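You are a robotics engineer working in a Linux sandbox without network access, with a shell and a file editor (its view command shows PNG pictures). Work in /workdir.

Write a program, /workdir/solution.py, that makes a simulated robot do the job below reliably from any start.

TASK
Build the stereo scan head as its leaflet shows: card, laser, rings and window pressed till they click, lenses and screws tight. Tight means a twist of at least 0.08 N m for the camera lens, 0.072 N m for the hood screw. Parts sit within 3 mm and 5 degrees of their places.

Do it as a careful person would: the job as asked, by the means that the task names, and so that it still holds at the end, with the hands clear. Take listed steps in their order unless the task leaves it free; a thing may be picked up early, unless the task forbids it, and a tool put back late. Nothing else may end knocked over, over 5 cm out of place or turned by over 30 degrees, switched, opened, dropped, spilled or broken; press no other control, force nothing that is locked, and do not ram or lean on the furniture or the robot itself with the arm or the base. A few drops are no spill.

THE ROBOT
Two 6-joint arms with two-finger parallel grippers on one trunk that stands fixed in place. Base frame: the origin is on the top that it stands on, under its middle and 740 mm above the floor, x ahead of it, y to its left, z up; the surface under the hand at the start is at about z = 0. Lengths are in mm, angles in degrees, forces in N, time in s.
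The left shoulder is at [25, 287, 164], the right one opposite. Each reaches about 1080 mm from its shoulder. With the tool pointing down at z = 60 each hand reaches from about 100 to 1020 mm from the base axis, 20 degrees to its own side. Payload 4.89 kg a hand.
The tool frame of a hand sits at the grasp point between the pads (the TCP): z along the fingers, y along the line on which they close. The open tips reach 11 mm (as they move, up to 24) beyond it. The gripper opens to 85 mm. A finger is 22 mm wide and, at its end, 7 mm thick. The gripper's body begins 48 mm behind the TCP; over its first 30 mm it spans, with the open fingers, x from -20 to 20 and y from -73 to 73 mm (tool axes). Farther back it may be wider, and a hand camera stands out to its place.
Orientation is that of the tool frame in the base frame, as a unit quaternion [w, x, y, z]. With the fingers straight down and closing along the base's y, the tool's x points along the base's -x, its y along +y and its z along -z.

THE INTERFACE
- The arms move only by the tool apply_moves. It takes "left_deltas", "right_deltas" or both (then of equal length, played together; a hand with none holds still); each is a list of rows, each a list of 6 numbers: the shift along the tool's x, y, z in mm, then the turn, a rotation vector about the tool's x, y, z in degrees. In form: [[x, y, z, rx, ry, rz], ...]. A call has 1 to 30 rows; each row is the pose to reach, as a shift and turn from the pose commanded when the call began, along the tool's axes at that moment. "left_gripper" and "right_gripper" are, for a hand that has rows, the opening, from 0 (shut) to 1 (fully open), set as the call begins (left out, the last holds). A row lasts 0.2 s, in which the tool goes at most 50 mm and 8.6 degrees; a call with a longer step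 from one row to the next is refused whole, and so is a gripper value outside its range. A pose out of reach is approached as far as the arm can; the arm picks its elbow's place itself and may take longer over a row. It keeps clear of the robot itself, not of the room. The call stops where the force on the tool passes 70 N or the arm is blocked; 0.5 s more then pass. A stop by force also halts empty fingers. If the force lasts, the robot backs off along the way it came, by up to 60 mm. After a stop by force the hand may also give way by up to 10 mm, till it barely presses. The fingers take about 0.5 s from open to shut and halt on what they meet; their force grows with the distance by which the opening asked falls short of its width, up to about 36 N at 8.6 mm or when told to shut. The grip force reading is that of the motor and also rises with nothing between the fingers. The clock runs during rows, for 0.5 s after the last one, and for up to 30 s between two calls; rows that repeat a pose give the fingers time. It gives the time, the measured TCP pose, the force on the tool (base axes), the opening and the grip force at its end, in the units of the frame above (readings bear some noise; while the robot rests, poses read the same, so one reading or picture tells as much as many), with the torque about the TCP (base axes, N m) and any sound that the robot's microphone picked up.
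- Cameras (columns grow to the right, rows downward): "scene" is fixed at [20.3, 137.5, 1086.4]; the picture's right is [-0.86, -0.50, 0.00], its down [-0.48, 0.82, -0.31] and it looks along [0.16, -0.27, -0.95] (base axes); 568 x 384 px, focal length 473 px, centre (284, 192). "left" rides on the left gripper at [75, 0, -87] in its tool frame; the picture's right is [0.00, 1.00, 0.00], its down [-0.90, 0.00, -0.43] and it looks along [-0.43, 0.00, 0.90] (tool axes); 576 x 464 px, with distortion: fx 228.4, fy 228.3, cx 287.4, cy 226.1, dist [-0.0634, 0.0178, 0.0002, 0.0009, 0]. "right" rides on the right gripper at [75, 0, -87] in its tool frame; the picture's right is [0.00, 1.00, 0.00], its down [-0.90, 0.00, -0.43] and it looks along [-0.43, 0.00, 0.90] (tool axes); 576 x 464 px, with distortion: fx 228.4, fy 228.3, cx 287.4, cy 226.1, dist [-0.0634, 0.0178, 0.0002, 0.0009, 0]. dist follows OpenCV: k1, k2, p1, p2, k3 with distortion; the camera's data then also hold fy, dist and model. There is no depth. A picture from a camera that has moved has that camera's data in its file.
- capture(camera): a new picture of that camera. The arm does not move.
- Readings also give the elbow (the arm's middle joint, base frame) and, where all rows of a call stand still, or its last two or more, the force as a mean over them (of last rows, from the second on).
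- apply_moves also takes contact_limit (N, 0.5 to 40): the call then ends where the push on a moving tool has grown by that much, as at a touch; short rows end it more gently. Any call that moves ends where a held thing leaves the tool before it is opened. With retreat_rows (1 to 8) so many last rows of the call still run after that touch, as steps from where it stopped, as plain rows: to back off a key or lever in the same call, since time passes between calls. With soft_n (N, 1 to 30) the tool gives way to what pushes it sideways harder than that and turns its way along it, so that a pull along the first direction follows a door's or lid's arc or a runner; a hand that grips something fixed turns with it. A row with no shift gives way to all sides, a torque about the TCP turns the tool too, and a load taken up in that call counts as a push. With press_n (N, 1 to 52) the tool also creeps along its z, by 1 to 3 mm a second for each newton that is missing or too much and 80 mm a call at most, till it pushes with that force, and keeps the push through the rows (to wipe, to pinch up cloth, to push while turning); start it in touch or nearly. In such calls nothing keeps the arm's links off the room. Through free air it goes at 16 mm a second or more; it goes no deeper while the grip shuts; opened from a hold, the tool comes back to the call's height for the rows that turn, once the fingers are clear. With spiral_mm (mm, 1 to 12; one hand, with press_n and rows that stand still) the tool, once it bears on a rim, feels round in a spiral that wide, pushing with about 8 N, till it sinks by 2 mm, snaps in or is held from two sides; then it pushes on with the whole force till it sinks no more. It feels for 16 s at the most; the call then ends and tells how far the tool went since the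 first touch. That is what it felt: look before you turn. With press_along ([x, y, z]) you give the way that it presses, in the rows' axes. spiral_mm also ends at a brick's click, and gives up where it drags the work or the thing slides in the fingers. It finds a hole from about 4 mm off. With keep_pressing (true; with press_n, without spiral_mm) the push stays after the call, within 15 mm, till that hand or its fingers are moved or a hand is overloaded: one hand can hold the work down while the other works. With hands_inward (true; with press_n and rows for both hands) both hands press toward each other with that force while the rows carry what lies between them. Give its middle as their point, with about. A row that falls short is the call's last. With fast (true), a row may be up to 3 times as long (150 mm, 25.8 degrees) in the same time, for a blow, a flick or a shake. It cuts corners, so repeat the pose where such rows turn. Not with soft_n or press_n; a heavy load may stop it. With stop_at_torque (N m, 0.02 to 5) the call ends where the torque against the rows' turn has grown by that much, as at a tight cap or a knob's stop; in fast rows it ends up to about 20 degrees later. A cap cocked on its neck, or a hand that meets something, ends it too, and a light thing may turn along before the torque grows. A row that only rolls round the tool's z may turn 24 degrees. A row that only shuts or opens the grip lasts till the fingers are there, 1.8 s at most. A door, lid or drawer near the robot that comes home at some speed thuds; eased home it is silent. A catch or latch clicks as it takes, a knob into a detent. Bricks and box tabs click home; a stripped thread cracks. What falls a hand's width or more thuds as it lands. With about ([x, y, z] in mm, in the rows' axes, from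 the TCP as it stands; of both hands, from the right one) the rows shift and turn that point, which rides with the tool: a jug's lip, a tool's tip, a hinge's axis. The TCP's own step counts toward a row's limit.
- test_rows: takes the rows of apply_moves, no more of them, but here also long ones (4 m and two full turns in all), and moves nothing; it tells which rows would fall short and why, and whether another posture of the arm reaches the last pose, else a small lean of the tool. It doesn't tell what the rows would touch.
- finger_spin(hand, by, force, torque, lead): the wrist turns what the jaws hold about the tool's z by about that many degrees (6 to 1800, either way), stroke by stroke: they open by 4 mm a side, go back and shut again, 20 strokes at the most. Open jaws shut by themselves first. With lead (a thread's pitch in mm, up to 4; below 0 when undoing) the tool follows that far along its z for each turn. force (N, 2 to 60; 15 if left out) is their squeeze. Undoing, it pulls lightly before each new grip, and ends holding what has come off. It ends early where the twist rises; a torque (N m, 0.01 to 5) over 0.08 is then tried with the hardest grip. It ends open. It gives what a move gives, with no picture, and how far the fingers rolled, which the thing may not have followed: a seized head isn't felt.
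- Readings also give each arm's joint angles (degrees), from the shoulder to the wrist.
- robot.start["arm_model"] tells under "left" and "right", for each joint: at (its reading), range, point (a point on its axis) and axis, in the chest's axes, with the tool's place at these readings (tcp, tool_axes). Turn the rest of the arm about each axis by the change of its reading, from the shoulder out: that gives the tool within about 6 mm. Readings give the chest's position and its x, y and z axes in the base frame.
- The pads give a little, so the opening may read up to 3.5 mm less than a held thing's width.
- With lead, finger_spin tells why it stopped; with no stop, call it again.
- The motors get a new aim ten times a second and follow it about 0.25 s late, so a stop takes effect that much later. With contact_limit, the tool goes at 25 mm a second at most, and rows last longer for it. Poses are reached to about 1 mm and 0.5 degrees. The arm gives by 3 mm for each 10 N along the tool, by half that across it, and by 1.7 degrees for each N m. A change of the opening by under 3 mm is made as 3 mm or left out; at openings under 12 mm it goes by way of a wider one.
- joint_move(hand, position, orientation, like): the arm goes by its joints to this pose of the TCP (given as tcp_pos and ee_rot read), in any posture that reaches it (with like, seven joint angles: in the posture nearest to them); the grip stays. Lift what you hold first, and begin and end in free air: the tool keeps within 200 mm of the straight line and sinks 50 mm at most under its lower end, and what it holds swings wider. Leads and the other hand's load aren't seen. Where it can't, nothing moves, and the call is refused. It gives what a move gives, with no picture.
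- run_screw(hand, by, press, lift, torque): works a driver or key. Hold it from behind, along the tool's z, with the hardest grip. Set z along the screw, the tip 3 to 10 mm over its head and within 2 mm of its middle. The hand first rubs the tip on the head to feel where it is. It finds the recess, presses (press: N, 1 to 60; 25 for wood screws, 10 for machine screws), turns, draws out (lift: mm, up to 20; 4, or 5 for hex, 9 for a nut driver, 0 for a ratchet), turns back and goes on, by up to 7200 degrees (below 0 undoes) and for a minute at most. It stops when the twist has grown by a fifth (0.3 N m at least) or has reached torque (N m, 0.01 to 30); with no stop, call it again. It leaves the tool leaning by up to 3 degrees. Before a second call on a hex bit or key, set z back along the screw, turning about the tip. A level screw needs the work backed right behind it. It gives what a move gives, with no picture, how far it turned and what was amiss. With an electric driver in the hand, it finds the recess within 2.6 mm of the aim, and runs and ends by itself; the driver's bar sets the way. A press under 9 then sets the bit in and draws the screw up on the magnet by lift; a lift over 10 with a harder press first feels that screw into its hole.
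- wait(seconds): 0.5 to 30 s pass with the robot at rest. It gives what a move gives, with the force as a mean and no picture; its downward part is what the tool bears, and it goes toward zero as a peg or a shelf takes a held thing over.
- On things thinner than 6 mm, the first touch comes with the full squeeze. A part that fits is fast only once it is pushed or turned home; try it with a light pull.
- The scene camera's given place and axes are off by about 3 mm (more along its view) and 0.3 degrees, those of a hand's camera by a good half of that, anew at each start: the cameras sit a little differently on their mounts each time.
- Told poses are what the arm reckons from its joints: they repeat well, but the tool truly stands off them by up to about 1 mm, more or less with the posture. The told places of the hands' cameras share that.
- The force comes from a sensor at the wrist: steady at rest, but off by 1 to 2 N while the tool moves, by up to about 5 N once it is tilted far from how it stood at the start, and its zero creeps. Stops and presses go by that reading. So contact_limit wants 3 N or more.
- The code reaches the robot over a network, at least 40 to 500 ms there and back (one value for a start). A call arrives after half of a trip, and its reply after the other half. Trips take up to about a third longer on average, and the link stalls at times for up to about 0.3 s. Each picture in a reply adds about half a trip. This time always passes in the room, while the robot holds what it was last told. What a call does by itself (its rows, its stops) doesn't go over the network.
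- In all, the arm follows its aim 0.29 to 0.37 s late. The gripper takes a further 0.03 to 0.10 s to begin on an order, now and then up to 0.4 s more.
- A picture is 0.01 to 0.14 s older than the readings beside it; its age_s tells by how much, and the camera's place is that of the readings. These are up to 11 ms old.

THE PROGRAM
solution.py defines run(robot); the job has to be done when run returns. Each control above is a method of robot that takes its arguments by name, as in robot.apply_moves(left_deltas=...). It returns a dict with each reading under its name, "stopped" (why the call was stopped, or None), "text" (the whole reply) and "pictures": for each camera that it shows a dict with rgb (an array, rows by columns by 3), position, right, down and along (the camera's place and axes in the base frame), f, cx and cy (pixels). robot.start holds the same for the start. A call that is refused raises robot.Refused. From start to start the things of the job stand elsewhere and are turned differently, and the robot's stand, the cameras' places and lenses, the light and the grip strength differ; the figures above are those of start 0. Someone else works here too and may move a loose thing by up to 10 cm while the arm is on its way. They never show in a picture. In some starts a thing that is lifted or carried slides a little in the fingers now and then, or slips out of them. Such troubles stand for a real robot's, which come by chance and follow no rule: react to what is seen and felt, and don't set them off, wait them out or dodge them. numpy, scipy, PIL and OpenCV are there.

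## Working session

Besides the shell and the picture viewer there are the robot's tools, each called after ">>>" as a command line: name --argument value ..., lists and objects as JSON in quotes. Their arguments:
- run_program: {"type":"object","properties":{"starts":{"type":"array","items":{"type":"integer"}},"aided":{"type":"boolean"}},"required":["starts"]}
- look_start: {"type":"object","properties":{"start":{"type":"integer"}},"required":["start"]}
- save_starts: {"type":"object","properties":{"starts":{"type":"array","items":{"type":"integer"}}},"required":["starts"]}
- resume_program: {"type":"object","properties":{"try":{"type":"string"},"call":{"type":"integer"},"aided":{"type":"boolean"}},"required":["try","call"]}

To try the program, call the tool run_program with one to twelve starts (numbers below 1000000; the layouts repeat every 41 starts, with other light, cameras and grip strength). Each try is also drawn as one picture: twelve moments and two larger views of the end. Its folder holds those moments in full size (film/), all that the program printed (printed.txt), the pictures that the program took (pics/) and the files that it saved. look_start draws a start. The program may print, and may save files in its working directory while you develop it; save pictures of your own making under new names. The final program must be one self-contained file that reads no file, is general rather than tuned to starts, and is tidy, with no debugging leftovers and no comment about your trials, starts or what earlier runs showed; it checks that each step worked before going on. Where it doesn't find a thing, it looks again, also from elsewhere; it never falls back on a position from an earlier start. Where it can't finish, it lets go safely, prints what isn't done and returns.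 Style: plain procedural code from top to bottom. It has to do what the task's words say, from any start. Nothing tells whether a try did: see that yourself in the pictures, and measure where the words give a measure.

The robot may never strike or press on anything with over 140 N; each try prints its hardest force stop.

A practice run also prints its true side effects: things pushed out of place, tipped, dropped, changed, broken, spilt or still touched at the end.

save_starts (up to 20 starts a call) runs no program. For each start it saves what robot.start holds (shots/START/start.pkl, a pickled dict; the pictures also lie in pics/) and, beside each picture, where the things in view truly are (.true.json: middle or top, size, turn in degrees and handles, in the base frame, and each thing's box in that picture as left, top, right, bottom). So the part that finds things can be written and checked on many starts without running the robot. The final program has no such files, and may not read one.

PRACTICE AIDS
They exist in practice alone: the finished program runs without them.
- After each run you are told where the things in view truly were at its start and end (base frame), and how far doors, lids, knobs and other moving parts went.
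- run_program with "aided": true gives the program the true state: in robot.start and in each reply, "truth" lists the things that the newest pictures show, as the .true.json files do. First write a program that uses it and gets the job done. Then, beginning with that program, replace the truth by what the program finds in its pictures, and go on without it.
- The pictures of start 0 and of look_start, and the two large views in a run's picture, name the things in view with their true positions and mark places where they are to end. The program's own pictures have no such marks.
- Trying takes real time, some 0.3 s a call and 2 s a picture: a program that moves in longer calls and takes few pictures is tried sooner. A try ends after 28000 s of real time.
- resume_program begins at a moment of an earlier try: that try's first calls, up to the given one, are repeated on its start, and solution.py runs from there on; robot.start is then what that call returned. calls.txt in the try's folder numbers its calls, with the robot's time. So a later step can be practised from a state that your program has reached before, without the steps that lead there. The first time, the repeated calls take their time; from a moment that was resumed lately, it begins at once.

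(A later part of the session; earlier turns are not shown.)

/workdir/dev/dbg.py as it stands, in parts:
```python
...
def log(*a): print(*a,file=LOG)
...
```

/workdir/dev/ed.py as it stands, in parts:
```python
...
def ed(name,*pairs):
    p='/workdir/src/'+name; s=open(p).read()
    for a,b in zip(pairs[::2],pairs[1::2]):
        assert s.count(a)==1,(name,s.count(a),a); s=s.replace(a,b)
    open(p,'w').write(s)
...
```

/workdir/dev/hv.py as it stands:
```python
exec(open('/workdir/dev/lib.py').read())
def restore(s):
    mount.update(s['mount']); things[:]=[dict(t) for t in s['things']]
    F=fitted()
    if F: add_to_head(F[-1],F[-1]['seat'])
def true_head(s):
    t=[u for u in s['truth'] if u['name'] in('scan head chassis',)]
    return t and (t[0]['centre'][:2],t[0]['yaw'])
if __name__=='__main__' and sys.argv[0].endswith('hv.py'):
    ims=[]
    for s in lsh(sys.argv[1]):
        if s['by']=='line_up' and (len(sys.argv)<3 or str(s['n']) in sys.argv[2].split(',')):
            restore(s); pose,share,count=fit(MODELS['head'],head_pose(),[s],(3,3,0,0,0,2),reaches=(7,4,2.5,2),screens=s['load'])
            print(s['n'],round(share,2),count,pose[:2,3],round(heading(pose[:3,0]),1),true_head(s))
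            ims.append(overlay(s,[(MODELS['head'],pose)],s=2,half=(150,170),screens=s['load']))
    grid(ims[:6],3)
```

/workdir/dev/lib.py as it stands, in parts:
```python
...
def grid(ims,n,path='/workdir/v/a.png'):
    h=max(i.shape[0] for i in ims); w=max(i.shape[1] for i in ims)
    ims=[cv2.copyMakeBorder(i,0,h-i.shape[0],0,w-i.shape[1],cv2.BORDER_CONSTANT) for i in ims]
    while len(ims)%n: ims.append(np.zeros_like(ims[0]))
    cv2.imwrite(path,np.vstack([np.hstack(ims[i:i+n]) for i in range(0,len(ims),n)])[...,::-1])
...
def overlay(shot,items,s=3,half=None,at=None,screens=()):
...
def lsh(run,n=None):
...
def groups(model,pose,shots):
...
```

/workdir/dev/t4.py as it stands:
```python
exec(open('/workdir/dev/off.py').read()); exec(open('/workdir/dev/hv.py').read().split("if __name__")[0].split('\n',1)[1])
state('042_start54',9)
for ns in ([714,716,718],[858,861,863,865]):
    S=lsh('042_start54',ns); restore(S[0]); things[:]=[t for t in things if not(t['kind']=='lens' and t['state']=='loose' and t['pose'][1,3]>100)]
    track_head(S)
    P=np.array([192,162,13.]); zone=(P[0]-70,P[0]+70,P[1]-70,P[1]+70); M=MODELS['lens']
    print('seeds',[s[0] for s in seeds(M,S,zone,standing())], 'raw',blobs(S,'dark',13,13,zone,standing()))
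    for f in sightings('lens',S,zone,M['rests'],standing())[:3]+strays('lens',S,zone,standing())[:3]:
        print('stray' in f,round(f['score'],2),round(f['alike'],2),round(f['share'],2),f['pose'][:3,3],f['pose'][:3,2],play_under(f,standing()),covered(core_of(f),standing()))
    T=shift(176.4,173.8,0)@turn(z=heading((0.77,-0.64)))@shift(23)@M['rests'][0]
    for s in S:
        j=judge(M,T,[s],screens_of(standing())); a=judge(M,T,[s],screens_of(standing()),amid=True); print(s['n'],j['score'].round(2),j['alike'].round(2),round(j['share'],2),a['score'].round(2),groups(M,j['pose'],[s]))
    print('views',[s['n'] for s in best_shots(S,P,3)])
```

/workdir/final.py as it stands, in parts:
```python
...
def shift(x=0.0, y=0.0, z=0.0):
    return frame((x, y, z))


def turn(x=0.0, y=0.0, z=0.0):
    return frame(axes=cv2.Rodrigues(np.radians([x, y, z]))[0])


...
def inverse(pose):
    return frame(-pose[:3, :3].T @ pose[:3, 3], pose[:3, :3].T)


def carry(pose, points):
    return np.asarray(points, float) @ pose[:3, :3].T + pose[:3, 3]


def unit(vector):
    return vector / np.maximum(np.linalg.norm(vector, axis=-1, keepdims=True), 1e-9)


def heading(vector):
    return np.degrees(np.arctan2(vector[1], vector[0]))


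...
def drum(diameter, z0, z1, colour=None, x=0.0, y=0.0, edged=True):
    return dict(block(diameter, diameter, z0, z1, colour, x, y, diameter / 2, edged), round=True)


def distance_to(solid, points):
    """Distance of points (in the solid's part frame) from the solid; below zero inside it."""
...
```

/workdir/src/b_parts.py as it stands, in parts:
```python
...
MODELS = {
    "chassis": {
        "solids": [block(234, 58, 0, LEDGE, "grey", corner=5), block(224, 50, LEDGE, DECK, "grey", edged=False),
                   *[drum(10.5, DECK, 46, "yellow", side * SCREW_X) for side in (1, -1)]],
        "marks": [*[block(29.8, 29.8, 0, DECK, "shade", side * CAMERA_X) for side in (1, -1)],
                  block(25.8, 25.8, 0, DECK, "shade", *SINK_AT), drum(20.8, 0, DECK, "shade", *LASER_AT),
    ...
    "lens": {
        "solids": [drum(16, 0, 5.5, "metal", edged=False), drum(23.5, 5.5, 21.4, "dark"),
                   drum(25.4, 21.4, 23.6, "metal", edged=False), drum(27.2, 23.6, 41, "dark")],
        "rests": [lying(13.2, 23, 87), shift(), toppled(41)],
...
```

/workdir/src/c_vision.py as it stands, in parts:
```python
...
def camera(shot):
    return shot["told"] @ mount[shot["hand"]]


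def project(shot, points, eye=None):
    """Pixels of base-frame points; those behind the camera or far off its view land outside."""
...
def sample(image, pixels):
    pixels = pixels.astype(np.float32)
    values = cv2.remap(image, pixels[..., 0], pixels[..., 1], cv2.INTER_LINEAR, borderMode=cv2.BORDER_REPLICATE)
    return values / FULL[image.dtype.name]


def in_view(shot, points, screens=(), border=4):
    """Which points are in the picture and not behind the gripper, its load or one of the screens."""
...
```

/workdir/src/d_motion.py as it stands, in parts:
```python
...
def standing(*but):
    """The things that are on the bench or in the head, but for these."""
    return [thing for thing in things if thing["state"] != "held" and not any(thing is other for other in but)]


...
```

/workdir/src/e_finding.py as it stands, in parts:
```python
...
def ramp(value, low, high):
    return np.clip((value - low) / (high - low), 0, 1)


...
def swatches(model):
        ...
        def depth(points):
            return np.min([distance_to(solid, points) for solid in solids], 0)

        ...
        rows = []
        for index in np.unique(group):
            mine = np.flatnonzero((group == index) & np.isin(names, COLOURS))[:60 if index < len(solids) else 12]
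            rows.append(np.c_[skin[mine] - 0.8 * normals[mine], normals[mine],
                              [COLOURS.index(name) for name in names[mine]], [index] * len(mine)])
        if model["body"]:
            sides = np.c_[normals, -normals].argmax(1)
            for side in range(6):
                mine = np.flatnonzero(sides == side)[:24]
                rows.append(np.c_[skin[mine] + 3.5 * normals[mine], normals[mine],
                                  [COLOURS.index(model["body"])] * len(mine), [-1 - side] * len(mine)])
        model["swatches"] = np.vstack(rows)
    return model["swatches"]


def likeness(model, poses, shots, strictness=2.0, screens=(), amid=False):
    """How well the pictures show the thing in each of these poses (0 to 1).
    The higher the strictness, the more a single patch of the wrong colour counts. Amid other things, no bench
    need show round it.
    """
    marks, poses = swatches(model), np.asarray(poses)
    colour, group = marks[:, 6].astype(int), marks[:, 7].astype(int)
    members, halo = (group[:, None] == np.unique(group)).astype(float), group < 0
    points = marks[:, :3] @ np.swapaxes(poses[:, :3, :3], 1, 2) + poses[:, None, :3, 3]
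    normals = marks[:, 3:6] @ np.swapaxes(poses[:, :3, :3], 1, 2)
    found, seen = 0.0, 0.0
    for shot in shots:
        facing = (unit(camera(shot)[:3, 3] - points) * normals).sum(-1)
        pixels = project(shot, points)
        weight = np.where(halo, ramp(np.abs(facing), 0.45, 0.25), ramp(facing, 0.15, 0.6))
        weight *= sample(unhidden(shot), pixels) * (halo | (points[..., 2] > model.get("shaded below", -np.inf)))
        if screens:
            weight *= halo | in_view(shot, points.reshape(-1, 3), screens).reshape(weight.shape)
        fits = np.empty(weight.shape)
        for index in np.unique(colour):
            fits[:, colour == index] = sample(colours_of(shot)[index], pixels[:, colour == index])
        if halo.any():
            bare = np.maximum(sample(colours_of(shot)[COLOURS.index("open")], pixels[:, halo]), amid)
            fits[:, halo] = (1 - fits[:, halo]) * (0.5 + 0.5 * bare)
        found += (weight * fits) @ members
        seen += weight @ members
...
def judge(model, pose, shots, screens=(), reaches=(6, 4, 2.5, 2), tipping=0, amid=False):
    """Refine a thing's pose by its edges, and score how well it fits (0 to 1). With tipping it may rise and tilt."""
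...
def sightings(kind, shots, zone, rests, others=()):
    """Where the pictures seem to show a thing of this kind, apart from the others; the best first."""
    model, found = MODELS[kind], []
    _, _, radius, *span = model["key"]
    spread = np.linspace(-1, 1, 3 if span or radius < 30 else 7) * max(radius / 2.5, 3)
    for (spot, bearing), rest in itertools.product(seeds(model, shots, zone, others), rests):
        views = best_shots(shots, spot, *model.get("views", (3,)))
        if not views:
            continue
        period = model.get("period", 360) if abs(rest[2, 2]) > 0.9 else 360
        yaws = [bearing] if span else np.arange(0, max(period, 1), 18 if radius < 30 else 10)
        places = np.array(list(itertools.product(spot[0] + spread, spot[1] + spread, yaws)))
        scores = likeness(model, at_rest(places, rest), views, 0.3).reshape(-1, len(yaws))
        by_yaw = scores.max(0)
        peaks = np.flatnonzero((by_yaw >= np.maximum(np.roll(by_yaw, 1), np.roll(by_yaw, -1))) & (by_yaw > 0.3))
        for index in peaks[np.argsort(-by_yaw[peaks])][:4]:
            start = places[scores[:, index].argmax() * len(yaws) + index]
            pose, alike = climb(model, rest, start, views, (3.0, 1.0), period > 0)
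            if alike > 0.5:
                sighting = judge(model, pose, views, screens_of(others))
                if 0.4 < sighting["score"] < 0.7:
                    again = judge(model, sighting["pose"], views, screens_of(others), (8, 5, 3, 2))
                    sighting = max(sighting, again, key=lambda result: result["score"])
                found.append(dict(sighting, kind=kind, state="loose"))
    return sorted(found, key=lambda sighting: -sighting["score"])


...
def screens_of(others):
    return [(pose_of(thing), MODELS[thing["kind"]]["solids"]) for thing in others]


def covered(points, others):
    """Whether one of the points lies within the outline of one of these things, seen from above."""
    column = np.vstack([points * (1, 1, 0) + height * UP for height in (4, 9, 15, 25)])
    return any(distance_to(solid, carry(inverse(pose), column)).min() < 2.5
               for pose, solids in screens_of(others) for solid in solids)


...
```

```bash
cd /workdir; grep -n "STOP" runs/042_start41/log.txt | grep -v "changed by as much" | cut -c1-260; awk '/===== 8 screw/{p=1} p' runs/042_start41/log.txt | grep "found screw" | cut -c1-70 | paste - -; cat > dev/t6.py <<'E'
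import json,glob,numpy as np,collections
P=collections.defaultdict(list)
for f in glob.glob('/workdir/shots/*/pics/000_*.true.json'):
    for t in json.load(open(f))['things']: P[t['name']].append(t['centre'])
for k,v in P.items(): v=np.array(v); print(k,len(v),v.min(0),v.max(0))
E
python3 dev/t6.py
```

```text
500:#382 706.2 finger_spin {'hand': 'left', 'by': 70.0, 'lead': 0.01, 'torque': 0.08, 'force': 60} l:[251.9, -164.3, 73.3] F[0.0, -0.6, 0.7] w14.9 left_mean force: [0.01, -0.71, 0.76] | right_mean force: [-0.15, 0.05, 0.07] | fingers rolled: 9.0 | strokes: 2 |
656:#496 987.0 apply_moves {'right_deltas': 13} r:[352.2, -1196.4, 100.6] F[-0.2, -0.1, 1.3] w20.1 stops so far: 1, the hardest at 70 N | stopped in row 13 (right hand): the force on the tool passed its limit at 70 N (the readings are from after the stop); the
703:#528 1068.5 apply_moves {'right_deltas': 8} r:[319.3, -1197.6, 97.8] F[-1.0, -3.2, 6.9] w32.7 stops so far: 2, the hardest at 74 N | stopped in row 8 (right hand): the force on the tool passed its limit at 74 N (the readings are from after the stop); the c
707:#532 1084.0 apply_moves {'right_deltas': 11} r:[321.9, -1177.8, 69.7] F[0.7, 9.2, 9.5] w18.2 stops so far: 3, the hardest at 87 N | stopped in row 2 (right hand): the force on the tool passed its limit at 87 N (the readings are from after the stop); the co
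  > found screw 0.55 [  21.8  -251.69    1.98] [ 0.29 -0.95  0.11] Fal	  > found screw 0.5 [ 256.59 -495.45    1.98] [-0.73  0.67  0.11] Fals
  > found screw 0.54 [ 184.51 -539.34    1.98] [0.97 0.23 0.11] False 	  > found screw 0.55 [ 205.12 -539.41    1.98] [0.98 0.18 0.11] False 
  > found screw 0.62 [ 487.47 -779.12    1.98] [-0.8   0.59  0.11] Fal	  > found screw 0.56 [ 492.4  -939.59    1.98] [-0.48  0.87  0.11] Fal
  > found screw 0.61 [  285.7  -1114.89     1.98] [-0.99 -0.02  0.11] 	  > found screw 0.61 [  300.95 -1191.06     1.98] [0.99 0.08 0.11] Fal
  > found screw 0.64 [  20.35 -252.93    1.98] [ 0.31 -0.94  0.11] Fal	  > found screw 0.61 [  35.03 -485.19    1.98] [-0.83 -0.55  0.11] Fal
  > found screw 0.59 [  20.77 -253.43    1.98] [ 0.31 -0.95  0.11] Fal	  > found screw 0.49 [ 114.73 -368.08    1.98] [ 0.66 -0.74  0.11] Fal
  > found screw 0.5 [ 270.19 -537.38    1.98] [0.99 0.09 0.11] False [	  > found screw 0.54 [  75.16 -637.15    1.98] [0.92 0.37 0.11] False 
  > found screw 0.68 [ 257.86 -764.29    1.98] [-0.48  0.87  0.11] Fal	  > found screw 0.56 [ 283.07 -536.71    1.98] [-0.06 -0.99  0.11] Fal
  > found screw 0.54 [  97.37 -763.6     1.98] [ 0.98 -0.18  0.11] Fal	  > found screw 0.6 [ 329.52 -522.14    1.98] [-0.99 -0.    0.11] Fals
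  > found screw 0.52 [ 126.83 -706.57    1.98] [-0.53 -0.84  0.11] Fal	  > found screw 0.59 [ 297.03 -929.04    1.98] [ 0.92 -0.38  0.11] Fal
  > found screw 0.63 [ 105.7  -936.11    1.98] [-0.97  0.24  0.11] Fal	  > found screw 0.6 [ 296.24 -787.54    1.98] [-0.99  0.1   0.11] Fals
  > found screw 0.55 [  78.99 -541.39    1.98] [ 0.43 -0.9   0.11] Fal	  > found screw 0.6 [ 231.83 -804.13    1.98] [-0.28  0.95  0.11] Fals
  > found screw 0.51 [ 333.73 -534.93    1.98] [-0.21 -0.97  0.11] Fal	
scan head chassis 60 [ 102. -443.   23.] [423.  11.  23.]
copper heat sink 51 [  88. -424.   17.] [474.  10.  17.]
camera module 120 [  16. -119.   18.] [485. 276.  18.]
scan head hood 57 [ 127. -163.   25.] [410.   5.  25.]
circuit card 60 [ 350. -376.   22.] [ 489. -250.   22.]
laser module 57 [  40. -471.   10.] [509.  31.  10.]
camera lens 117 [  83. -256.   13.] [516. 227.  13.]
lamp ring 120 [102. -78.   6.] [584. 272.   6.]
laser window 54 [  92. -403.    8.] [536.  21.   8.]
scan head leaflet 60 [ 574. -223.  133.] [648.  43. 133.]
cross screwdriver 51 [ 419. -158.   15.] [505. -10.  15.]
target tower 42 [335. 172.  52.] [385. 328.  52.]
roller 18 [ 333. -615.   27.] [ 383. -565.   27.]
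hood screw 48 [ 218. -439.    3.] [526.  20.   3.]
card and screw holder 30 [ 338. -370.    8.] [ 467. -246.    8.]
turntable leaflet 6 [ 517. -815.  133.] [ 517. -765.  133.]
set-up leaflet 6 [591. 520. 133.] [592. 520. 133.]
clamp strap 3 [423. 386.   6.] [423. 386.   6.]
```

```bash
cd /workdir; cp -r src /tmp/src_042; cat dev/ed.py; python3 - <<'E'
exec(open('/workdir/dev/ed.py').read())
ed('e_finding','''    found, seen = 0.0, 0.0
    for shot in shots:
        facing''','''    found, seen, nearby = 0.0, 0.0, ramp(distance_from(screens, points), 8, 22)
    for shot in shots:
        facing''',
'''            weight *= halo | in_view(shot, points.reshape(-1, 3), screens).reshape(weight.shape)''',
'''            weight *= np.where(halo, nearby, in_view(shot, points.reshape(-1, 3), screens).reshape(weight.shape))''')
ed('e_finding','''def covered(points, others):''','''def distance_from(screens, points):
    """How far each point is from the nearest of these bodies."""
    free = [distance_to(solid, carry(inverse(pose), points)) for pose, solids in screens for solid in solids]
    return np.min([np.full(points.shape[:-1], np.inf), *free], 0)


def covered(points, others):''')
E
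python3 dev/t4.py | grep -v "^[78]"
```

```text
import sys
def ed(name,*pairs):
    p='/workdir/src/'+name; s=open(p).read()
    for a,b in zip(pairs[::2],pairs[1::2]):
        assert s.count(a)==1,(name,s.count(a),a); s=s.replace(a,b)
    open(p,'w').write(s)
def defn(name,fn,text):
    """replace (or delete) a top-level function"""
    import re
    p='/workdir/src/'+name; s=open(p).read()
    m=re.search(r'^def '+fn+r'\(.*?(?=^\S|\Z)',s,re.S|re.M)
    m=re.search(r'^def '+fn+r'\(.*\n(?:(?:[ \t].*)?\n)*',s,re.M); assert m,fn
    tail=s[m.end():]
    open(p,'w').write(s[:m.start()]+(text.strip('\n')+'\n'+('\n\n' if tail else '') if text.strip() else '')+tail)
  > head 0.8 1 1233 [ 0.3  -0.07  0.    0.    0.   -0.01]
seeds [array([194., 146.,  13.]), array([206.,  92.,  13.])] raw [[194. 146.  13.]
 [206.  92.  13.]]
False 0.25 0.66 0.09 [214.39 105.45  12.  ] [-0.14 -0.99  0.05] -13.994674114823123 True
False 0.23 0.38 0.14 [167.06 146.05  12.  ] [1.   0.06 0.05] -5.546226531738313 False
False 0.22 0.38 0.13 [201.18 170.28  12.  ] [ 0.14 -0.99  0.05] 0.4897294187254708 False
True 0.4 0.72 0.24 [150.19 121.93  94.77] [ 0. -0. -1.] -1.4577638475442747 True
True 0.39 0.71 0.27 [178.43 116.52  83.57] [-0.81  0.17 -0.57] -2.430124740456204 True
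True 0.32 0.49 0.29 [155.43 120.25 103.58] [ 0.01  0.02 -1.  ] 7.269251765569013 True
views [716, 714, 718]
  > head 0.68 1 1138 [-0.65 -0.33  0.    0.    0.   -0.09]
seeds [array([202., 152.,  13.])] raw [[202. 152.  13.]]
False 0.47 0.48 0.47 [176.99 172.54  12.  ] [ 0.77 -0.63  0.05] 0.4897294187254708 False
False 0.24 0.45 0.13 [208.84 157.27  41.  ] [ 0. -0. -1.] 3.552713678800501e-15 False
False 0.23 0.55 0.1 [224.17 131.85  12.  ] [-0.41  0.91  0.05] 0.4897294187254708 False
True 0.54 0.55 0.53 [177.04 172.62  12.  ] [ 0.77 -0.63  0.05] 0.7490155173315891 False
True 0.24 0.69 0.12 [182.94 151.3   64.55] [-0.32  0.62 -0.71] -3.3015628384786844 False
True 0.23 0.67 0.13 [188.41 152.53  71.19] [ 0.26 -0.11 -0.96] 8.904874518311594 False
views [863, 861, 865]Traceback (most recent call last):
  File "<stdin>", line 2, in <module>
  File "<string>", line 3, in ed
FileNotFoundError: [Errno 2] No such file or directory: '/workdir/src/e_finding'
```

```bash
cd /workdir; python3 - <<'E'
exec(open('/workdir/dev/ed.py').read())
ed('e_finding.py','''    found, seen = 0.0, 0.0
    for shot in shots:
        facing''','''    found, seen, nearby = 0.0, 0.0, ramp(distance_from(screens, points), 8, 22)
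    for shot in shots:
        facing''',
'''            weight *= halo | in_view(shot, points.reshape(-1, 3), screens).reshape(weight.shape)''',
'''            weight *= np.where(halo, nearby, in_view(shot, points.reshape(-1, 3), screens).reshape(weight.shape))''')
ed('e_finding.py','''def covered(points, others):''','''def distance_from(screens, points):
    """How far each point is from the nearest of these bodies."""
    free = [distance_to(solid, carry(inverse(pose), points)) for pose, solids in screens for solid in solids]
    return np.min([np.full(points.shape[:-1], np.inf), *free], 0)


def covered(points, others):''')
E
python3 dev/t4.py
```

```text
  > head 0.8 1 1233 [ 0.3  -0.07  0.    0.    0.   -0.01]
seeds [array([194., 146.,  13.]), array([206.,  92.,  13.])] raw [[194. 146.  13.]
 [206.  92.  13.]]
False 0.24 0.63 0.09 [214.39 105.45  12.  ] [-0.14 -0.99  0.05] -13.994674114823123 True
False 0.23 0.41 0.13 [201.18 170.28  12.  ] [ 0.14 -0.99  0.05] 0.4897294187254708 False
False 0.22 0.35 0.14 [167.06 146.05  12.  ] [1.   0.06 0.05] -5.546226531738313 False
True 0.39 0.71 0.24 [150.19 121.93  94.77] [ 0. -0. -1.] -1.4577638475442747 True
True 0.39 0.7 0.27 [178.43 116.52  83.57] [-0.81  0.17 -0.57] -2.430124740456204 True
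True 0.32 0.49 0.29 [155.43 120.25 103.58] [ 0.01  0.02 -1.  ] 7.269251765569013 True
714 0.38 0.23 0.63 0.38 -6:dark0.79/1 -5:dark0.04/17 -3:dark0.42/11 -2:dark0.62/14 0:metal0.89/5 1:dark0.82/18 2:metal0.11/18 3:dark1.00/28
716 0.32 0.26 0.39 0.32 -6:dark0.33/15 -5:dark0.02/15 -3:dark0.37/23 -2:dark0.44/13 0:metal0.89/5 1:dark0.94/19 2:metal0.33/19 3:dark1.00/19
718 0.34 0.27 0.43 0.35 -6:dark0.45/4 -5:dark0.02/11 -3:dark0.41/19 -2:dark0.42/11 0:metal0.89/6 1:dark0.73/19 2:metal0.13/19 3:dark0.97/26
views [716, 714, 718]
  > head 0.68 1 1138 [-0.65 -0.33  0.    0.    0.   -0.09]
seeds [array([202., 152.,  13.])] raw [[202. 152.  13.]]
False 0.47 0.46 0.47 [176.99 172.54  12.  ] [ 0.77 -0.63  0.05] 0.4897294187254708 False
False 0.24 0.45 0.13 [208.84 157.27  41.  ] [ 0. -0. -1.] 3.552713678800501e-15 False
False 0.23 0.55 0.1 [224.17 131.85  12.  ] [-0.41  0.91  0.05] 0.4897294187254708 False
True 0.56 0.59 0.53 [177.04 172.62  12.  ] [ 0.77 -0.63  0.05] 0.7490155173315891 False
True 0.24 0.68 0.12 [182.94 151.3   64.55] [-0.32  0.62 -0.71] -3.3015628384786844 False
True 0.23 0.68 0.13 [188.41 152.53  71.19] [ 0.26 -0.11 -0.96] 8.904874518311594 False
858 0.32 0.2 0.52 0.32 -5:dark0.05/18 -4:dark1.00/1 -3:dark0.41/3 -2:dark0.63/16 0:metal0.69/5 1:dark0.90/17 2:metal0.01/17 3:dark1.00/31
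861 0.76 0.67 0.85 0.79 -6:dark0.87/20 -5:dark0.72/13 -4:dark0.94/2 -3:dark0.34/11 -2:dark0.90/13 0:metal1.00/9 1:dark0.56/19 2:metal0.76/22 3:dark0.91/15
863 0.54 0.49 0.59 0.58 -6:dark0.40/12 -5:dark0.07/18 -4:dark1.00/1 -2:dark0.59/13 0:metal0.42/24 1:dark0.96/20 2:metal0.78/23 3:dark1.00/18
865 0.27 0.28 0.27 0.28 -6:dark0.35/18 -5:dark0.00/6 -4:dark0.00/2 -3:dark0.22/23 -2:dark0.29/7 -1:dark0.21/1 0:metal0.63/7 1:dark0.81/21 2:metal0.21/20 3:dark1.00/19
views [863, 861, 865]
```

```bash
cd /workdir; cat > dev/t7.py <<'E'
exec(open('/workdir/dev/hv.py').read().split("if __name__")[0])
M=MODELS['lens']; ims=[]
T0=shift(177.0,172.6,0)@turn(z=heading((0.77,-0.63)))@shift(23)@M['rests'][0]
cases=[(s,T0) for s in lsh('042_start54',[711,714,716,718,858,863,865])]
for run,ns in (('039_start53',[688]),('039_start44',[585]),('042_start54',[724,744]),('042_start98',[537]),('042_start48',[775,725])):
    cases+=[(s,None) for s in lsh(run,ns)]
for s,T in cases:
    restore(s); L=[t for t in things if t['kind']=='lens' and t['state']=='loose']
    me=min(L,key=lambda t:np.linalg.norm(t['pose'][:3,3]-(s['tool'] if T is None else T)[:3,3])); T=me['pose'] if T is None else T
    out=[]
    for e in (False,True):
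        M['solids'][2]['edged']=e
        j=judge(M,T,[s],screens_of(standing(me))); out+=[j['score'].round(2),j['alike'].round(2),round(j['share'],2),'|']
    print(s['n'],*out,groups(M,j['pose'],[s])[-52:]); ims.append(cv2.resize(overlay(s,[(M,j['pose'])],s=4,half=(40,40)),(280,280)))
grid(ims,5)
E
python3 dev/t7.py
```

```text
711 0.3 0.22 0.41 | 0.27 0.22 0.34 | tal0.93/6 1:dark0.95/18 2:metal0.06/19 3:dark1.00/17
714 0.38 0.23 0.63 | 0.34 0.23 0.51 | tal0.89/5 1:dark0.82/18 2:metal0.10/18 3:dark1.00/28
716 0.31 0.25 0.39 | 0.27 0.25 0.29 | tal0.90/5 1:dark0.94/19 2:metal0.32/19 3:dark1.00/19
718 0.34 0.27 0.42 | 0.3 0.27 0.35 | tal0.89/6 1:dark0.73/19 2:metal0.12/19 3:dark0.98/26
858 0.32 0.19 0.52 | 0.29 0.19 0.43 | tal0.69/5 1:dark0.90/17 2:metal0.01/17 3:dark1.00/31
863 0.53 0.48 0.59 | 0.53 0.48 0.59 | al0.41/24 1:dark0.96/20 2:metal0.78/23 3:dark1.00/18
865 0.27 0.27 0.27 | 0.33 0.27 0.41 | tal0.16/7 1:dark0.92/21 2:metal0.90/20 3:dark0.92/19
688 0.33 0.3 0.35 | 0.31 0.3 0.32 | al0.10/22 1:dark0.94/19 2:metal0.61/23 3:dark0.05/17
585 0.56 0.32 0.96 | 0.5 0.32 0.78 | tal0.91/5 1:dark0.84/17 2:metal0.03/18 3:dark0.90/24
724 0.58 0.52 0.65 | 0.62 0.68 0.57 | tal0.68/5 1:dark1.00/19 2:metal0.97/19 3:dark0.99/18
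744 0.76 0.7 0.82 | 0.68 0.7 0.66 | tal0.99/5 1:dark0.78/17 2:metal0.39/18 3:dark0.84/25
537 0.57 0.39 0.82 | 0.51 0.39 0.67 | tal0.96/5 1:dark0.83/17 2:metal0.07/18 3:dark0.94/25
725 0.63 0.53 0.74 | 0.57 0.54 0.6 | tal0.98/6 1:dark0.93/20 2:metal0.14/19 3:dark1.00/19
775 0.61 0.38 1.0 | 0.61 0.38 1.0 | metal0.09/2 1:dark0.64/6 2:metal0.62/6 3:dark0.70/26
```

View /workdir/v/a.png

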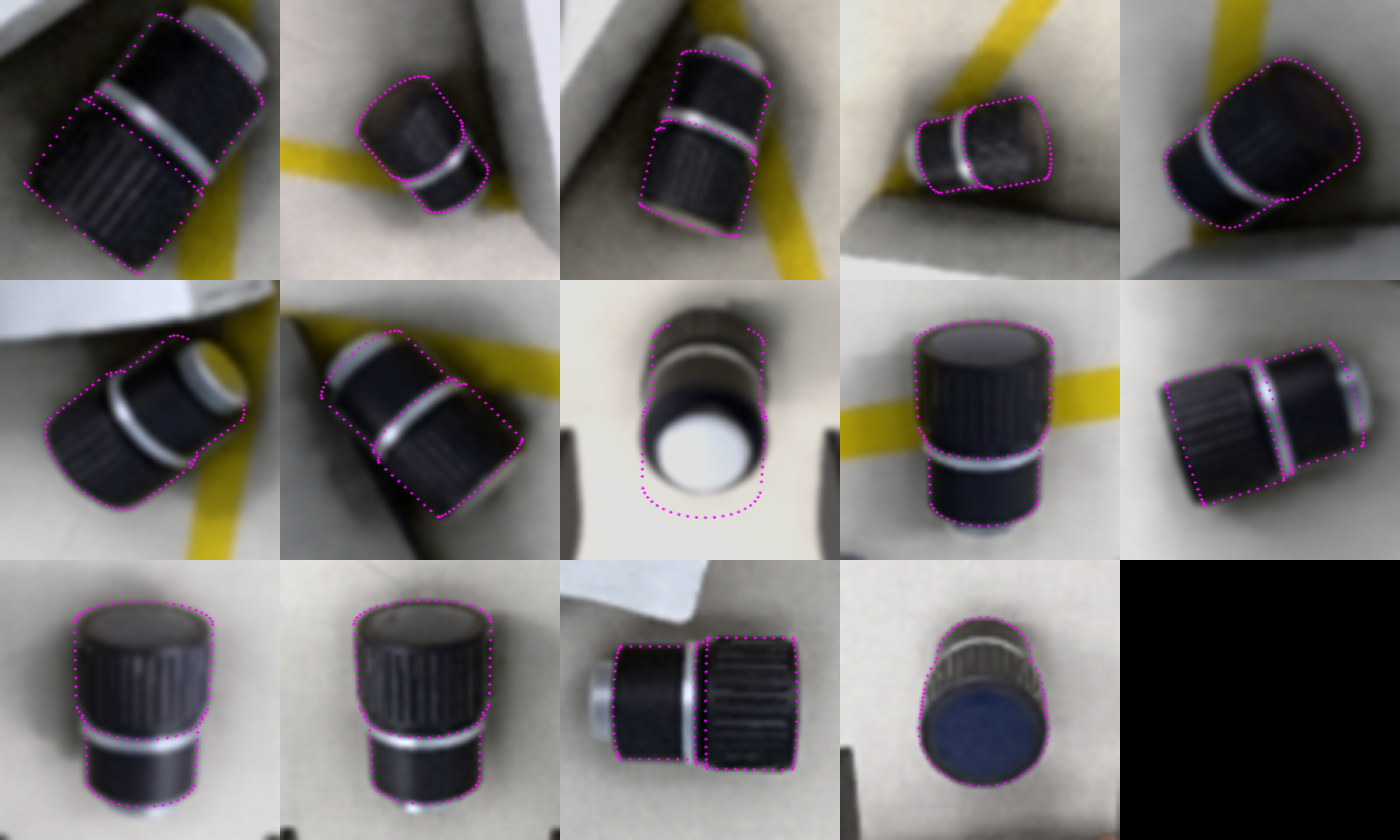

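```bash
cd /workdir; cat > dev/t8.py <<'E'
exec(open('/workdir/dev/hv.py').read().split("if __name__")[0])
M=MODELS['lens']; zs=np.arange(-3,45,0.25); prof={}
cases=[]
for d in sorted(glob.glob('/workdir/runs/042_*')+glob.glob('/workdir/runs/039_*')):
    L=open(d+'/log.txt').read().split('\n')
    for i,l in enumerate(L):
        if l.startswith('  > close lens'): cases+=[(d,int(L[i-1].split()[0][1:]))]
cases=[(lsh(d.split('/')[-1],[n])[0]) for d,n in cases]
pickle.dump(cases,open('/tmp/lenscases.pkl','wb'))
for s in cases:
    restore(s); L=[t for t in things if t['kind']=='lens' and t['state']=='loose']
    me=min(L,key=lambda t:np.linalg.norm(t['pose'][:3,3]-s['tool'][:3,3])); j=judge(M,me['pose'],[s],screens_of(standing(me)))
    T=j['pose']
    if j['share']<0.8 or abs(T[2,2])>0.5: continue
    eye=carry(inverse(T),camera(s)[:3,3]); a=unit(eye[:2]); ang=np.degrees(np.arctan2(eye[2]-21,np.hypot(*eye[:2])))
    P=np.c_[np.tile(a*12.7,(len(zs),1)),zs]; v=sample(s['layers'],project(s,carry(T,P))[None])[0,:,:3].mean(1)
    m=(zs>15)&(zs<27); w=v[m]; lo=np.median(w); z=zs[m][w>(w.max()+lo)/2]
    print(f"{ang:.0f} {z.min():.1f}-{z.max():.1f} {w.max():.2f}",end=' | ')
E
python3 dev/t8.py
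```

```text
-25 19.5-21.5 0.78 | 25 19.0-21.0 0.61 | -27 19.5-21.8 0.65 | -27 19.2-21.5 0.79 | -26 19.2-21.5 0.87 | -25 19.5-21.5 0.90 | -26 19.2-21.8 0.83 | -26 19.0-21.8 0.92 | -45 19.5-21.8 0.80 | -6 19.2-21.0 0.57 | -26 19.2-22.0 0.75 | -45 19.2-21.8 0.76 | -26 19.5-21.5 0.61 | -26 19.2-21.5 0.64 | -25 19.2-21.8 0.84 | -26 19.5-21.5 0.84 | -26 19.5-21.8 0.71 | -26 19.5-21.5 0.76 | -26 19.2-21.8 0.72 | -25 19.2-21.8 0.82 | -26 19.5-21.5 0.73 | -26 19.2-21.5 1.05 | -26 19.2-21.5 0.66 | -26 19.5-21.8 0.60 | -26 19.2-22.0 0.59 | -26 19.2-21.2 0.96 | -27 19.2-22.0 0.64 | -27 19.2-21.5 0.77 | -26 19.2-21.8 0.66 | -25 19.2-21.5 0.72 | -26 19.2-21.5 0.98 | 25 18.8-21.2 0.64 | 25 19.0-21.0 0.72 | -27 19.5-21.8 0.68 | 
```

```bash
cd /workdir; python3 - <<'E'
exec(open('/workdir/dev/ed.py').read())
ed('b_parts.py','''drum(23.5, 5.5, 21.4, "dark"),
                   drum(25.4, 21.4, 23.6, "metal", edged=False)''','''drum(23.5, 5.5, 23.6, "dark"),
                   drum(25.4, 19.3, 21.6, "metal")''')
E
python3 dev/t7.py; python3 dev/t4.py | grep -v "^[78]"; cat > dev/t9.py <<'E'
exec(open('/workdir/dev/hv.py').read().split("if __name__")[0])
M=MODELS['lens']; R=[]
for s in pickle.load(open('/tmp/lenscases.pkl','rb')):
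    restore(s); L=[t for t in things if t['kind']=='lens' and t['state']=='loose']
    me=min(L,key=lambda t:np.linalg.norm(t['pose'][:3,3]-s['tool'][:3,3])); r=[]
    for e in (False,True):
        M['solids'][2]['edged']=e; j=judge(M,me['pose'],[s],screens_of(standing(me))); r+=[j['score'],j['alike'],j['share']]
    R.append(r)
print(np.percentile(R,[10,25,50,75],axis=0))
E
python3 dev/t9.py
```

```text
711 0.35 0.26 0.48 | 0.38 0.26 0.57 | tal0.92/6 1:dark1.00/17 2:metal0.92/21 3:dark1.00/17
714 0.41 0.26 0.64 | 0.4 0.26 0.63 | tal0.89/5 1:dark0.98/17 2:metal0.86/24 3:dark1.00/28
716 0.33 0.26 0.41 | 0.38 0.26 0.56 | tal0.70/5 1:dark1.00/19 2:metal0.94/23 3:dark1.00/19
718 0.34 0.27 0.44 | 0.37 0.28 0.48 | tal0.83/6 1:dark0.93/18 2:metal0.94/26 3:dark0.98/26
858 0.37 0.26 0.54 | 0.38 0.26 0.56 | tal0.74/5 1:dark1.00/16 2:metal0.64/24 3:dark1.00/31
863 0.51 0.43 0.59 | 0.5 0.44 0.58 | al0.44/24 1:dark0.91/19 2:metal0.82/23 3:dark1.00/18
865 0.27 0.27 0.27 | 0.32 0.26 0.4 | tal0.51/7 1:dark0.93/18 2:metal0.94/25 3:dark1.00/19
688 0.34 0.31 0.37 | 0.29 0.31 0.26 | al0.10/22 1:dark0.88/18 2:metal0.75/22 3:dark0.06/17
585 0.91 0.84 0.97 | 0.89 0.86 0.93 | tal0.93/5 1:dark0.99/17 2:metal0.71/24 3:dark0.90/25
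724 0.7 0.64 0.78 | 0.72 0.65 0.8 | tal0.93/5 1:dark1.00/18 2:metal0.92/22 3:dark1.00/18
744 0.82 0.83 0.81 | 0.83 0.84 0.83 | tal0.99/5 1:dark0.91/17 2:metal0.89/24 3:dark0.85/25
537 0.81 0.79 0.83 | 0.82 0.8 0.83 | tal0.96/5 1:dark0.99/17 2:metal0.82/24 3:dark0.94/25
725 0.91 0.91 0.9 | 0.89 0.91 0.87 | tal0.98/6 1:dark0.99/18 2:metal0.87/25 3:dark1.00/19
775 0.62 0.38 1.0 | 0.61 0.38 0.97 | etal0.09/2 1:dark0.72/5 2:metal0.90/12 3:dark0.70/26
  > head 0.8 1 1233 [ 0.3  -0.07  0.    0.    0.   -0.01]
seeds [array([194., 146.,  13.]), array([206.,  92.,  13.])] raw [[194. 146.  13.]
 [206.  92.  13.]]
False 0.34 0.49 0.24 [192.23  99.45  12.  ] [ 0.46 -0.89  0.05] -18.77462040539096 True
False 0.25 0.38 0.16 [166.72 145.84  12.  ] [1.   0.03 0.05] -6.05338200197798 False
False 0.22 0.28 0.18 [209.7   68.83  41.  ] [ 0. -0. -1.] -16.85224524774414 True
True 0.31 0.52 0.25 [162.25 129.66 101.53] [-0.2  -0.19 -0.96] 5.563616448244918 True
True 0.3 0.78 0.14 [155.57 105.43  94.36] [-0.11  0.41 -0.91] -0.7669670410729985 True
True 0.27 0.62 0.21 [149.2  121.81  91.92] [ 0.02 -0.   -1.  ] -4.366149363521256 True
views [716, 714, 718]
  > head 0.68 1 1138 [-0.65 -0.33  0.    0.    0.   -0.09]
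seeds [array([202., 152.,  13.])] raw [[202. 152.  13.]]
False 0.56 0.57 0.54 [176.75 172.5   12.  ] [ 0.77 -0.63  0.05] 0.38237218516516513 False
False 0.32 0.6 0.17 [225.26 133.61  12.  ] [-0.78  0.62  0.05] 0.38237218516516513 False
False 0.2 0.49 0.08 [208.75 177.38  12.  ] [-0.11 -0.99  0.05] 0.38237218516516513 False
True 0.52 0.66 0.46 [177.85 172.45  10.24] [ 0.75 -0.64  0.15] 1.0102673881768602 False
True 0.22 0.48 0.12 [171.64 143.    43.06] [0.86 0.51 0.04] -3.1618083799999397 False
True 0.22 0.48 0.12 [171.63 142.94  43.08] [0.86 0.51 0.03] -3.1848497298161647 False
views [863, 861, 865]
[[0.61 0.41 0.81 0.6  0.41 0.77]
 [0.65 0.43 0.89 0.62 0.43 0.84]
 [0.69 0.51 0.92 0.67 0.5  0.87]
 [0.8  0.7  0.97 0.78 0.7  0.88]]
```

```bash
cd /workdir; cat >> dev/t9.py <<'E'
for s in pickle.load(open('/tmp/lenscases.pkl','rb'))[:8]:
    restore(s); L=[t for t in things if t['kind']=='lens' and t['state']=='loose']
    me=min(L,key=lambda t:np.linalg.norm(t['pose'][:3,3]-s['tool'][:3,3])); j=judge(M,me['pose'],[s],screens_of(standing(me)))
    print(round(j['alike'],2),likeness(M,[j['pose']],[s]),groups(M,j['pose'],[s]))
E
python3 dev/t9.py | tail -8
```

```text
0.71 [0.71] -6:dark0.87/16 -5:dark0.37/17 -4:dark1.00/1 -3:dark0.28/1 -2:dark1.00/14 0:metal1.00/21 1:dark0.88/19 2:metal0.86/22 3:dark0.97/18
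0.86 [0.86] -6:dark0.62/1 -5:dark0.99/18 -4:dark0.53/1 -3:dark0.87/18 -2:dark0.81/14 0:metal0.93/5 1:dark0.99/17 2:metal0.71/24 3:dark0.90/25
0.64 [0.64] -6:dark0.92/14 -5:dark0.49/17 -4:dark1.00/1 -3:dark0.12/1 -2:dark1.00/14 0:metal1.00/23 1:dark0.78/19 2:metal0.88/22 3:dark0.94/18
0.41 [0.41] -6:dark0.66/14 -5:dark1.00/16 -4:dark1.00/1 -3:dark0.00/1 -2:dark0.37/11 0:metal1.00/23 1:dark0.92/19 2:metal0.92/22 3:dark1.00/18
0.41 [0.41] -6:dark0.63/15 -5:dark1.00/17 -4:dark1.00/1 -3:dark0.00/1 -2:dark0.51/14 0:metal1.00/22 1:dark0.82/18 2:metal0.93/22 3:dark0.84/18
0.85 [0.85] -6:dark0.86/16 -5:dark0.93/17 -4:dark1.00/1 -3:dark0.35/1 -2:dark1.00/14 0:metal1.00/21 1:dark0.80/18 2:metal0.95/22 3:dark0.88/18
0.42 [0.42] -6:dark0.70/15 -5:dark1.00/17 -4:dark1.00/1 -3:dark0.00/1 -2:dark0.65/14 0:metal1.00/22 1:dark0.79/19 2:metal0.96/22 3:dark0.86/18
0.31 [0.31] -6:dark0.67/15 -5:dark1.00/17 -4:dark1.00/1 -3:dark1.00/1 -2:dark0.98/14 0:metal0.10/22 1:dark0.88/18 2:metal0.75/22 3:dark0.06/17
```

```bash
cd /workdir; python3 - <<'E'
exec(open('/workdir/dev/ed.py').read())
ed('e_finding.py','''                mine = np.flatnonzero(sides == side)[:24]''','''                mine = np.flatnonzero((sides == side) & (depth(skin + 3.5 * normals) > 3))[:24]''')
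E
python3 dev/t9.py | head -4;  python3 dev/t7.py; python3 dev/t4.py | grep -v "^[78]"
```

```text
[[0.73 0.64 0.81 0.69 0.64 0.77]
 [0.82 0.76 0.89 0.8  0.76 0.84]
 [0.88 0.85 0.92 0.85 0.85 0.87]
 [0.94 0.93 0.97 0.9  0.93 0.88]]
711 0.35 0.26 0.48 | 0.38 0.26 0.57 | tal0.92/6 1:dark1.00/17 2:metal0.92/21 3:dark1.00/17
714 0.4 0.26 0.64 | 0.4 0.26 0.63 | tal0.89/5 1:dark0.98/17 2:metal0.86/24 3:dark1.00/28
716 0.33 0.26 0.41 | 0.39 0.27 0.56 | tal0.70/5 1:dark1.00/19 2:metal0.94/23 3:dark1.00/19
718 0.34 0.27 0.44 | 0.37 0.28 0.48 | tal0.83/6 1:dark0.93/18 2:metal0.94/26 3:dark0.98/26
858 0.37 0.26 0.54 | 0.38 0.26 0.56 | tal0.74/5 1:dark1.00/16 2:metal0.64/24 3:dark1.00/31
863 0.54 0.49 0.59 | 0.54 0.5 0.58 | al0.44/24 1:dark0.91/19 2:metal0.82/23 3:dark1.00/18
865 0.27 0.27 0.27 | 0.32 0.26 0.4 | tal0.51/7 1:dark0.93/18 2:metal0.94/25 3:dark1.00/19
688 0.34 0.31 0.37 | 0.29 0.31 0.26 | al0.10/22 1:dark0.88/18 2:metal0.75/22 3:dark0.06/17
585 0.92 0.86 0.97 | 0.9 0.88 0.93 | tal0.93/5 1:dark0.99/17 2:metal0.71/24 3:dark0.90/25
724 0.72 0.68 0.78 | 0.74 0.68 0.8 | tal0.93/5 1:dark1.00/18 2:metal0.92/22 3:dark1.00/18
744 0.83 0.85 0.81 | 0.85 0.86 0.83 | tal0.99/5 1:dark0.91/17 2:metal0.89/24 3:dark0.85/25
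537 0.82 0.8 0.83 | 0.82 0.81 0.83 | tal0.96/5 1:dark0.99/17 2:metal0.82/24 3:dark0.94/25
725 0.91 0.93 0.9 | 0.9 0.93 0.87 | tal0.98/6 1:dark0.99/18 2:metal0.87/25 3:dark1.00/19
775 0.62 0.38 1.0 | 0.61 0.38 0.97 | etal0.09/2 1:dark0.72/5 2:metal0.90/12 3:dark0.70/26
  > head 0.8 1 1233 [ 0.3  -0.07  0.    0.    0.   -0.01]
seeds [array([194., 146.,  13.]), array([206.,  92.,  13.])] raw [[194. 146.  13.]
 [206.  92.  13.]]
False 0.25 0.39 0.16 [166.72 145.84  12.  ] [1.   0.03 0.05] -6.05338200197798 False
False 0.22 0.28 0.18 [209.7   68.83  41.  ] [ 0. -0. -1.] -16.85224524774414 True
False 0.22 0.44 0.11 [203.47  86.69   0.  ] [0. 0. 1.] -15.071462739364204 True
True 0.36 0.67 0.27 [163.17 130.75 102.06] [-0.23 -0.18 -0.96] 6.112164572545002 True
True 0.3 0.73 0.16 [154.28 105.47  93.29] [-0.07  0.41 -0.91] -1.894105685961133 True
True 0.29 0.64 0.16 [175.83 153.99  50.69] [ 0.97 -0.18  0.15] 5.087290227878839 False
views [716, 714, 718]
  > head 0.68 1 1138 [-0.65 -0.33  0.    0.    0.   -0.09]
seeds [array([202., 152.,  13.])] raw [[202. 152.  13.]]
False 0.56 0.58 0.54 [176.75 172.5   12.  ] [ 0.77 -0.63  0.05] 0.38237218516516513 False
False 0.32 0.61 0.17 [225.26 133.61  12.  ] [-0.78  0.62  0.05] 0.38237218516516513 False
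False 0.2 0.49 0.08 [208.75 177.38  12.  ] [-0.11 -0.99  0.05] 0.38237218516516513 False
True 0.6 0.64 0.56 [176.58 172.42  12.  ] [ 0.78 -0.63  0.05] 0.5519023468663793 False
True 0.24 0.58 0.12 [171.5  143.24  42.89] [0.87 0.5  0.04] -3.1559334274241735 False
True 0.24 0.58 0.12 [171.59 143.05  42.95] [0.86 0.5  0.04] -3.177102292234963 False
views [863, 861, 865]
```

```bash
cd /workdir; python3 - <<'E'
exec(open('/workdir/dev/ed.py').read())
ed('e_finding.py','ramp(distance_from(screens, points), 8, 22)','ramp(distance_from(screens, points), 15, 40)',
'''    spread = np.linspace(-1, 1, 3 if span or radius < 30 else 7) * max(radius / 2.5, 3)
''','',
'''        period = model.get("period", 360) if abs(rest[2, 2]) > 0.9 else 360
''','''        spread = np.linspace(-1, 1, 3 if span or radius < 30 else 7) * max(radius / 2.5, 3)
        if model["body"] == "dark" and not span and distance_from(screens_of(others), spot) < 30:
            spread = np.linspace(-15, 15, 7)        # the shadow between two things is dark too
        period = model.get("period", 360) if abs(rest[2, 2]) > 0.9 else 360
''')
E
python3 dev/t9.py | head -4;  python3 dev/t7.py | head -7; python3 dev/t4.py | grep -v "^[78]"
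```

```text
[[0.73 0.64 0.81 0.69 0.64 0.77]
 [0.82 0.77 0.89 0.8  0.77 0.84]
 [0.88 0.85 0.92 0.85 0.85 0.87]
 [0.94 0.93 0.97 0.91 0.93 0.88]]
711 0.49 0.5 0.48 | 0.54 0.52 0.57 | tal0.92/6 1:dark1.00/17 2:metal0.92/21 3:dark1.00/17
714 0.67 0.7 0.64 | 0.67 0.72 0.63 | tal0.89/5 1:dark0.98/17 2:metal0.86/24 3:dark1.00/28
716 0.48 0.57 0.41 | 0.58 0.61 0.56 | tal0.70/5 1:dark1.00/19 2:metal0.94/23 3:dark1.00/19
718 0.5 0.58 0.44 | 0.54 0.59 0.48 | tal0.83/6 1:dark0.93/18 2:metal0.94/26 3:dark0.98/26
858 0.61 0.69 0.54 | 0.63 0.71 0.56 | tal0.74/5 1:dark1.00/16 2:metal0.64/24 3:dark1.00/31
863 0.63 0.67 0.59 | 0.63 0.68 0.58 | al0.44/24 1:dark0.91/19 2:metal0.82/23 3:dark1.00/18
865 0.35 0.45 0.27 | 0.42 0.44 0.4 | tal0.51/7 1:dark0.93/18 2:metal0.94/25 3:dark1.00/19
  > head 0.8 1 1233 [ 0.3  -0.07  0.    0.    0.   -0.01]
seeds [array([194., 146.,  13.]), array([206.,  92.,  13.])] raw [[194. 146.  13.]
 [206.  92.  13.]]
False 0.33 0.48 0.23 [192.3   99.25  12.  ] [ 0.46 -0.89  0.05] -18.789691638644978 True
False 0.28 0.53 0.15 [221.14 130.9   12.  ] [-0.48  0.87  0.05] 0.38237218516516513 False
False 0.26 0.47 0.15 [209.83  70.93  41.  ] [ 0. -0. -1.] -15.699999999999998 True
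True 0.35 0.66 0.27 [163.17 130.75 102.06] [-0.23 -0.18 -0.96] 6.112164572545002 True
True 0.3 0.72 0.16 [154.28 105.47  93.29] [-0.07  0.41 -0.91] -1.894105685961133 True
True 0.28 0.63 0.16 [175.83 153.99  50.69] [ 0.97 -0.18  0.15] 5.087290227878839 False
views [716, 714, 718]
  > head 0.68 1 1138 [-0.65 -0.33  0.    0.    0.   -0.09]
seeds [array([202., 152.,  13.])] raw [[202. 152.  13.]]
False 0.34 0.64 0.19 [177.09 172.54  12.  ] [ 0.86 -0.5   0.05] 0.38237218516516513 False
False 0.31 0.61 0.15 [224.23 132.97  12.  ] [-0.75  0.66  0.05] 0.38237218516516513 False
False 0.23 0.44 0.12 [209.51 180.08  12.  ] [-0.21 -0.98  0.05] 0.38237218516516513 False
True 0.64 0.73 0.56 [176.58 172.42  12.  ] [ 0.78 -0.63  0.05] 0.5519023468663793 False
True 0.25 0.59 0.12 [171.5  143.24  42.89] [0.87 0.5  0.04] -3.1559334274241735 False
True 0.24 0.59 0.12 [171.59 143.05  42.95] [0.86 0.5  0.04] -3.177102292234963 False
views [863, 861, 865]
```

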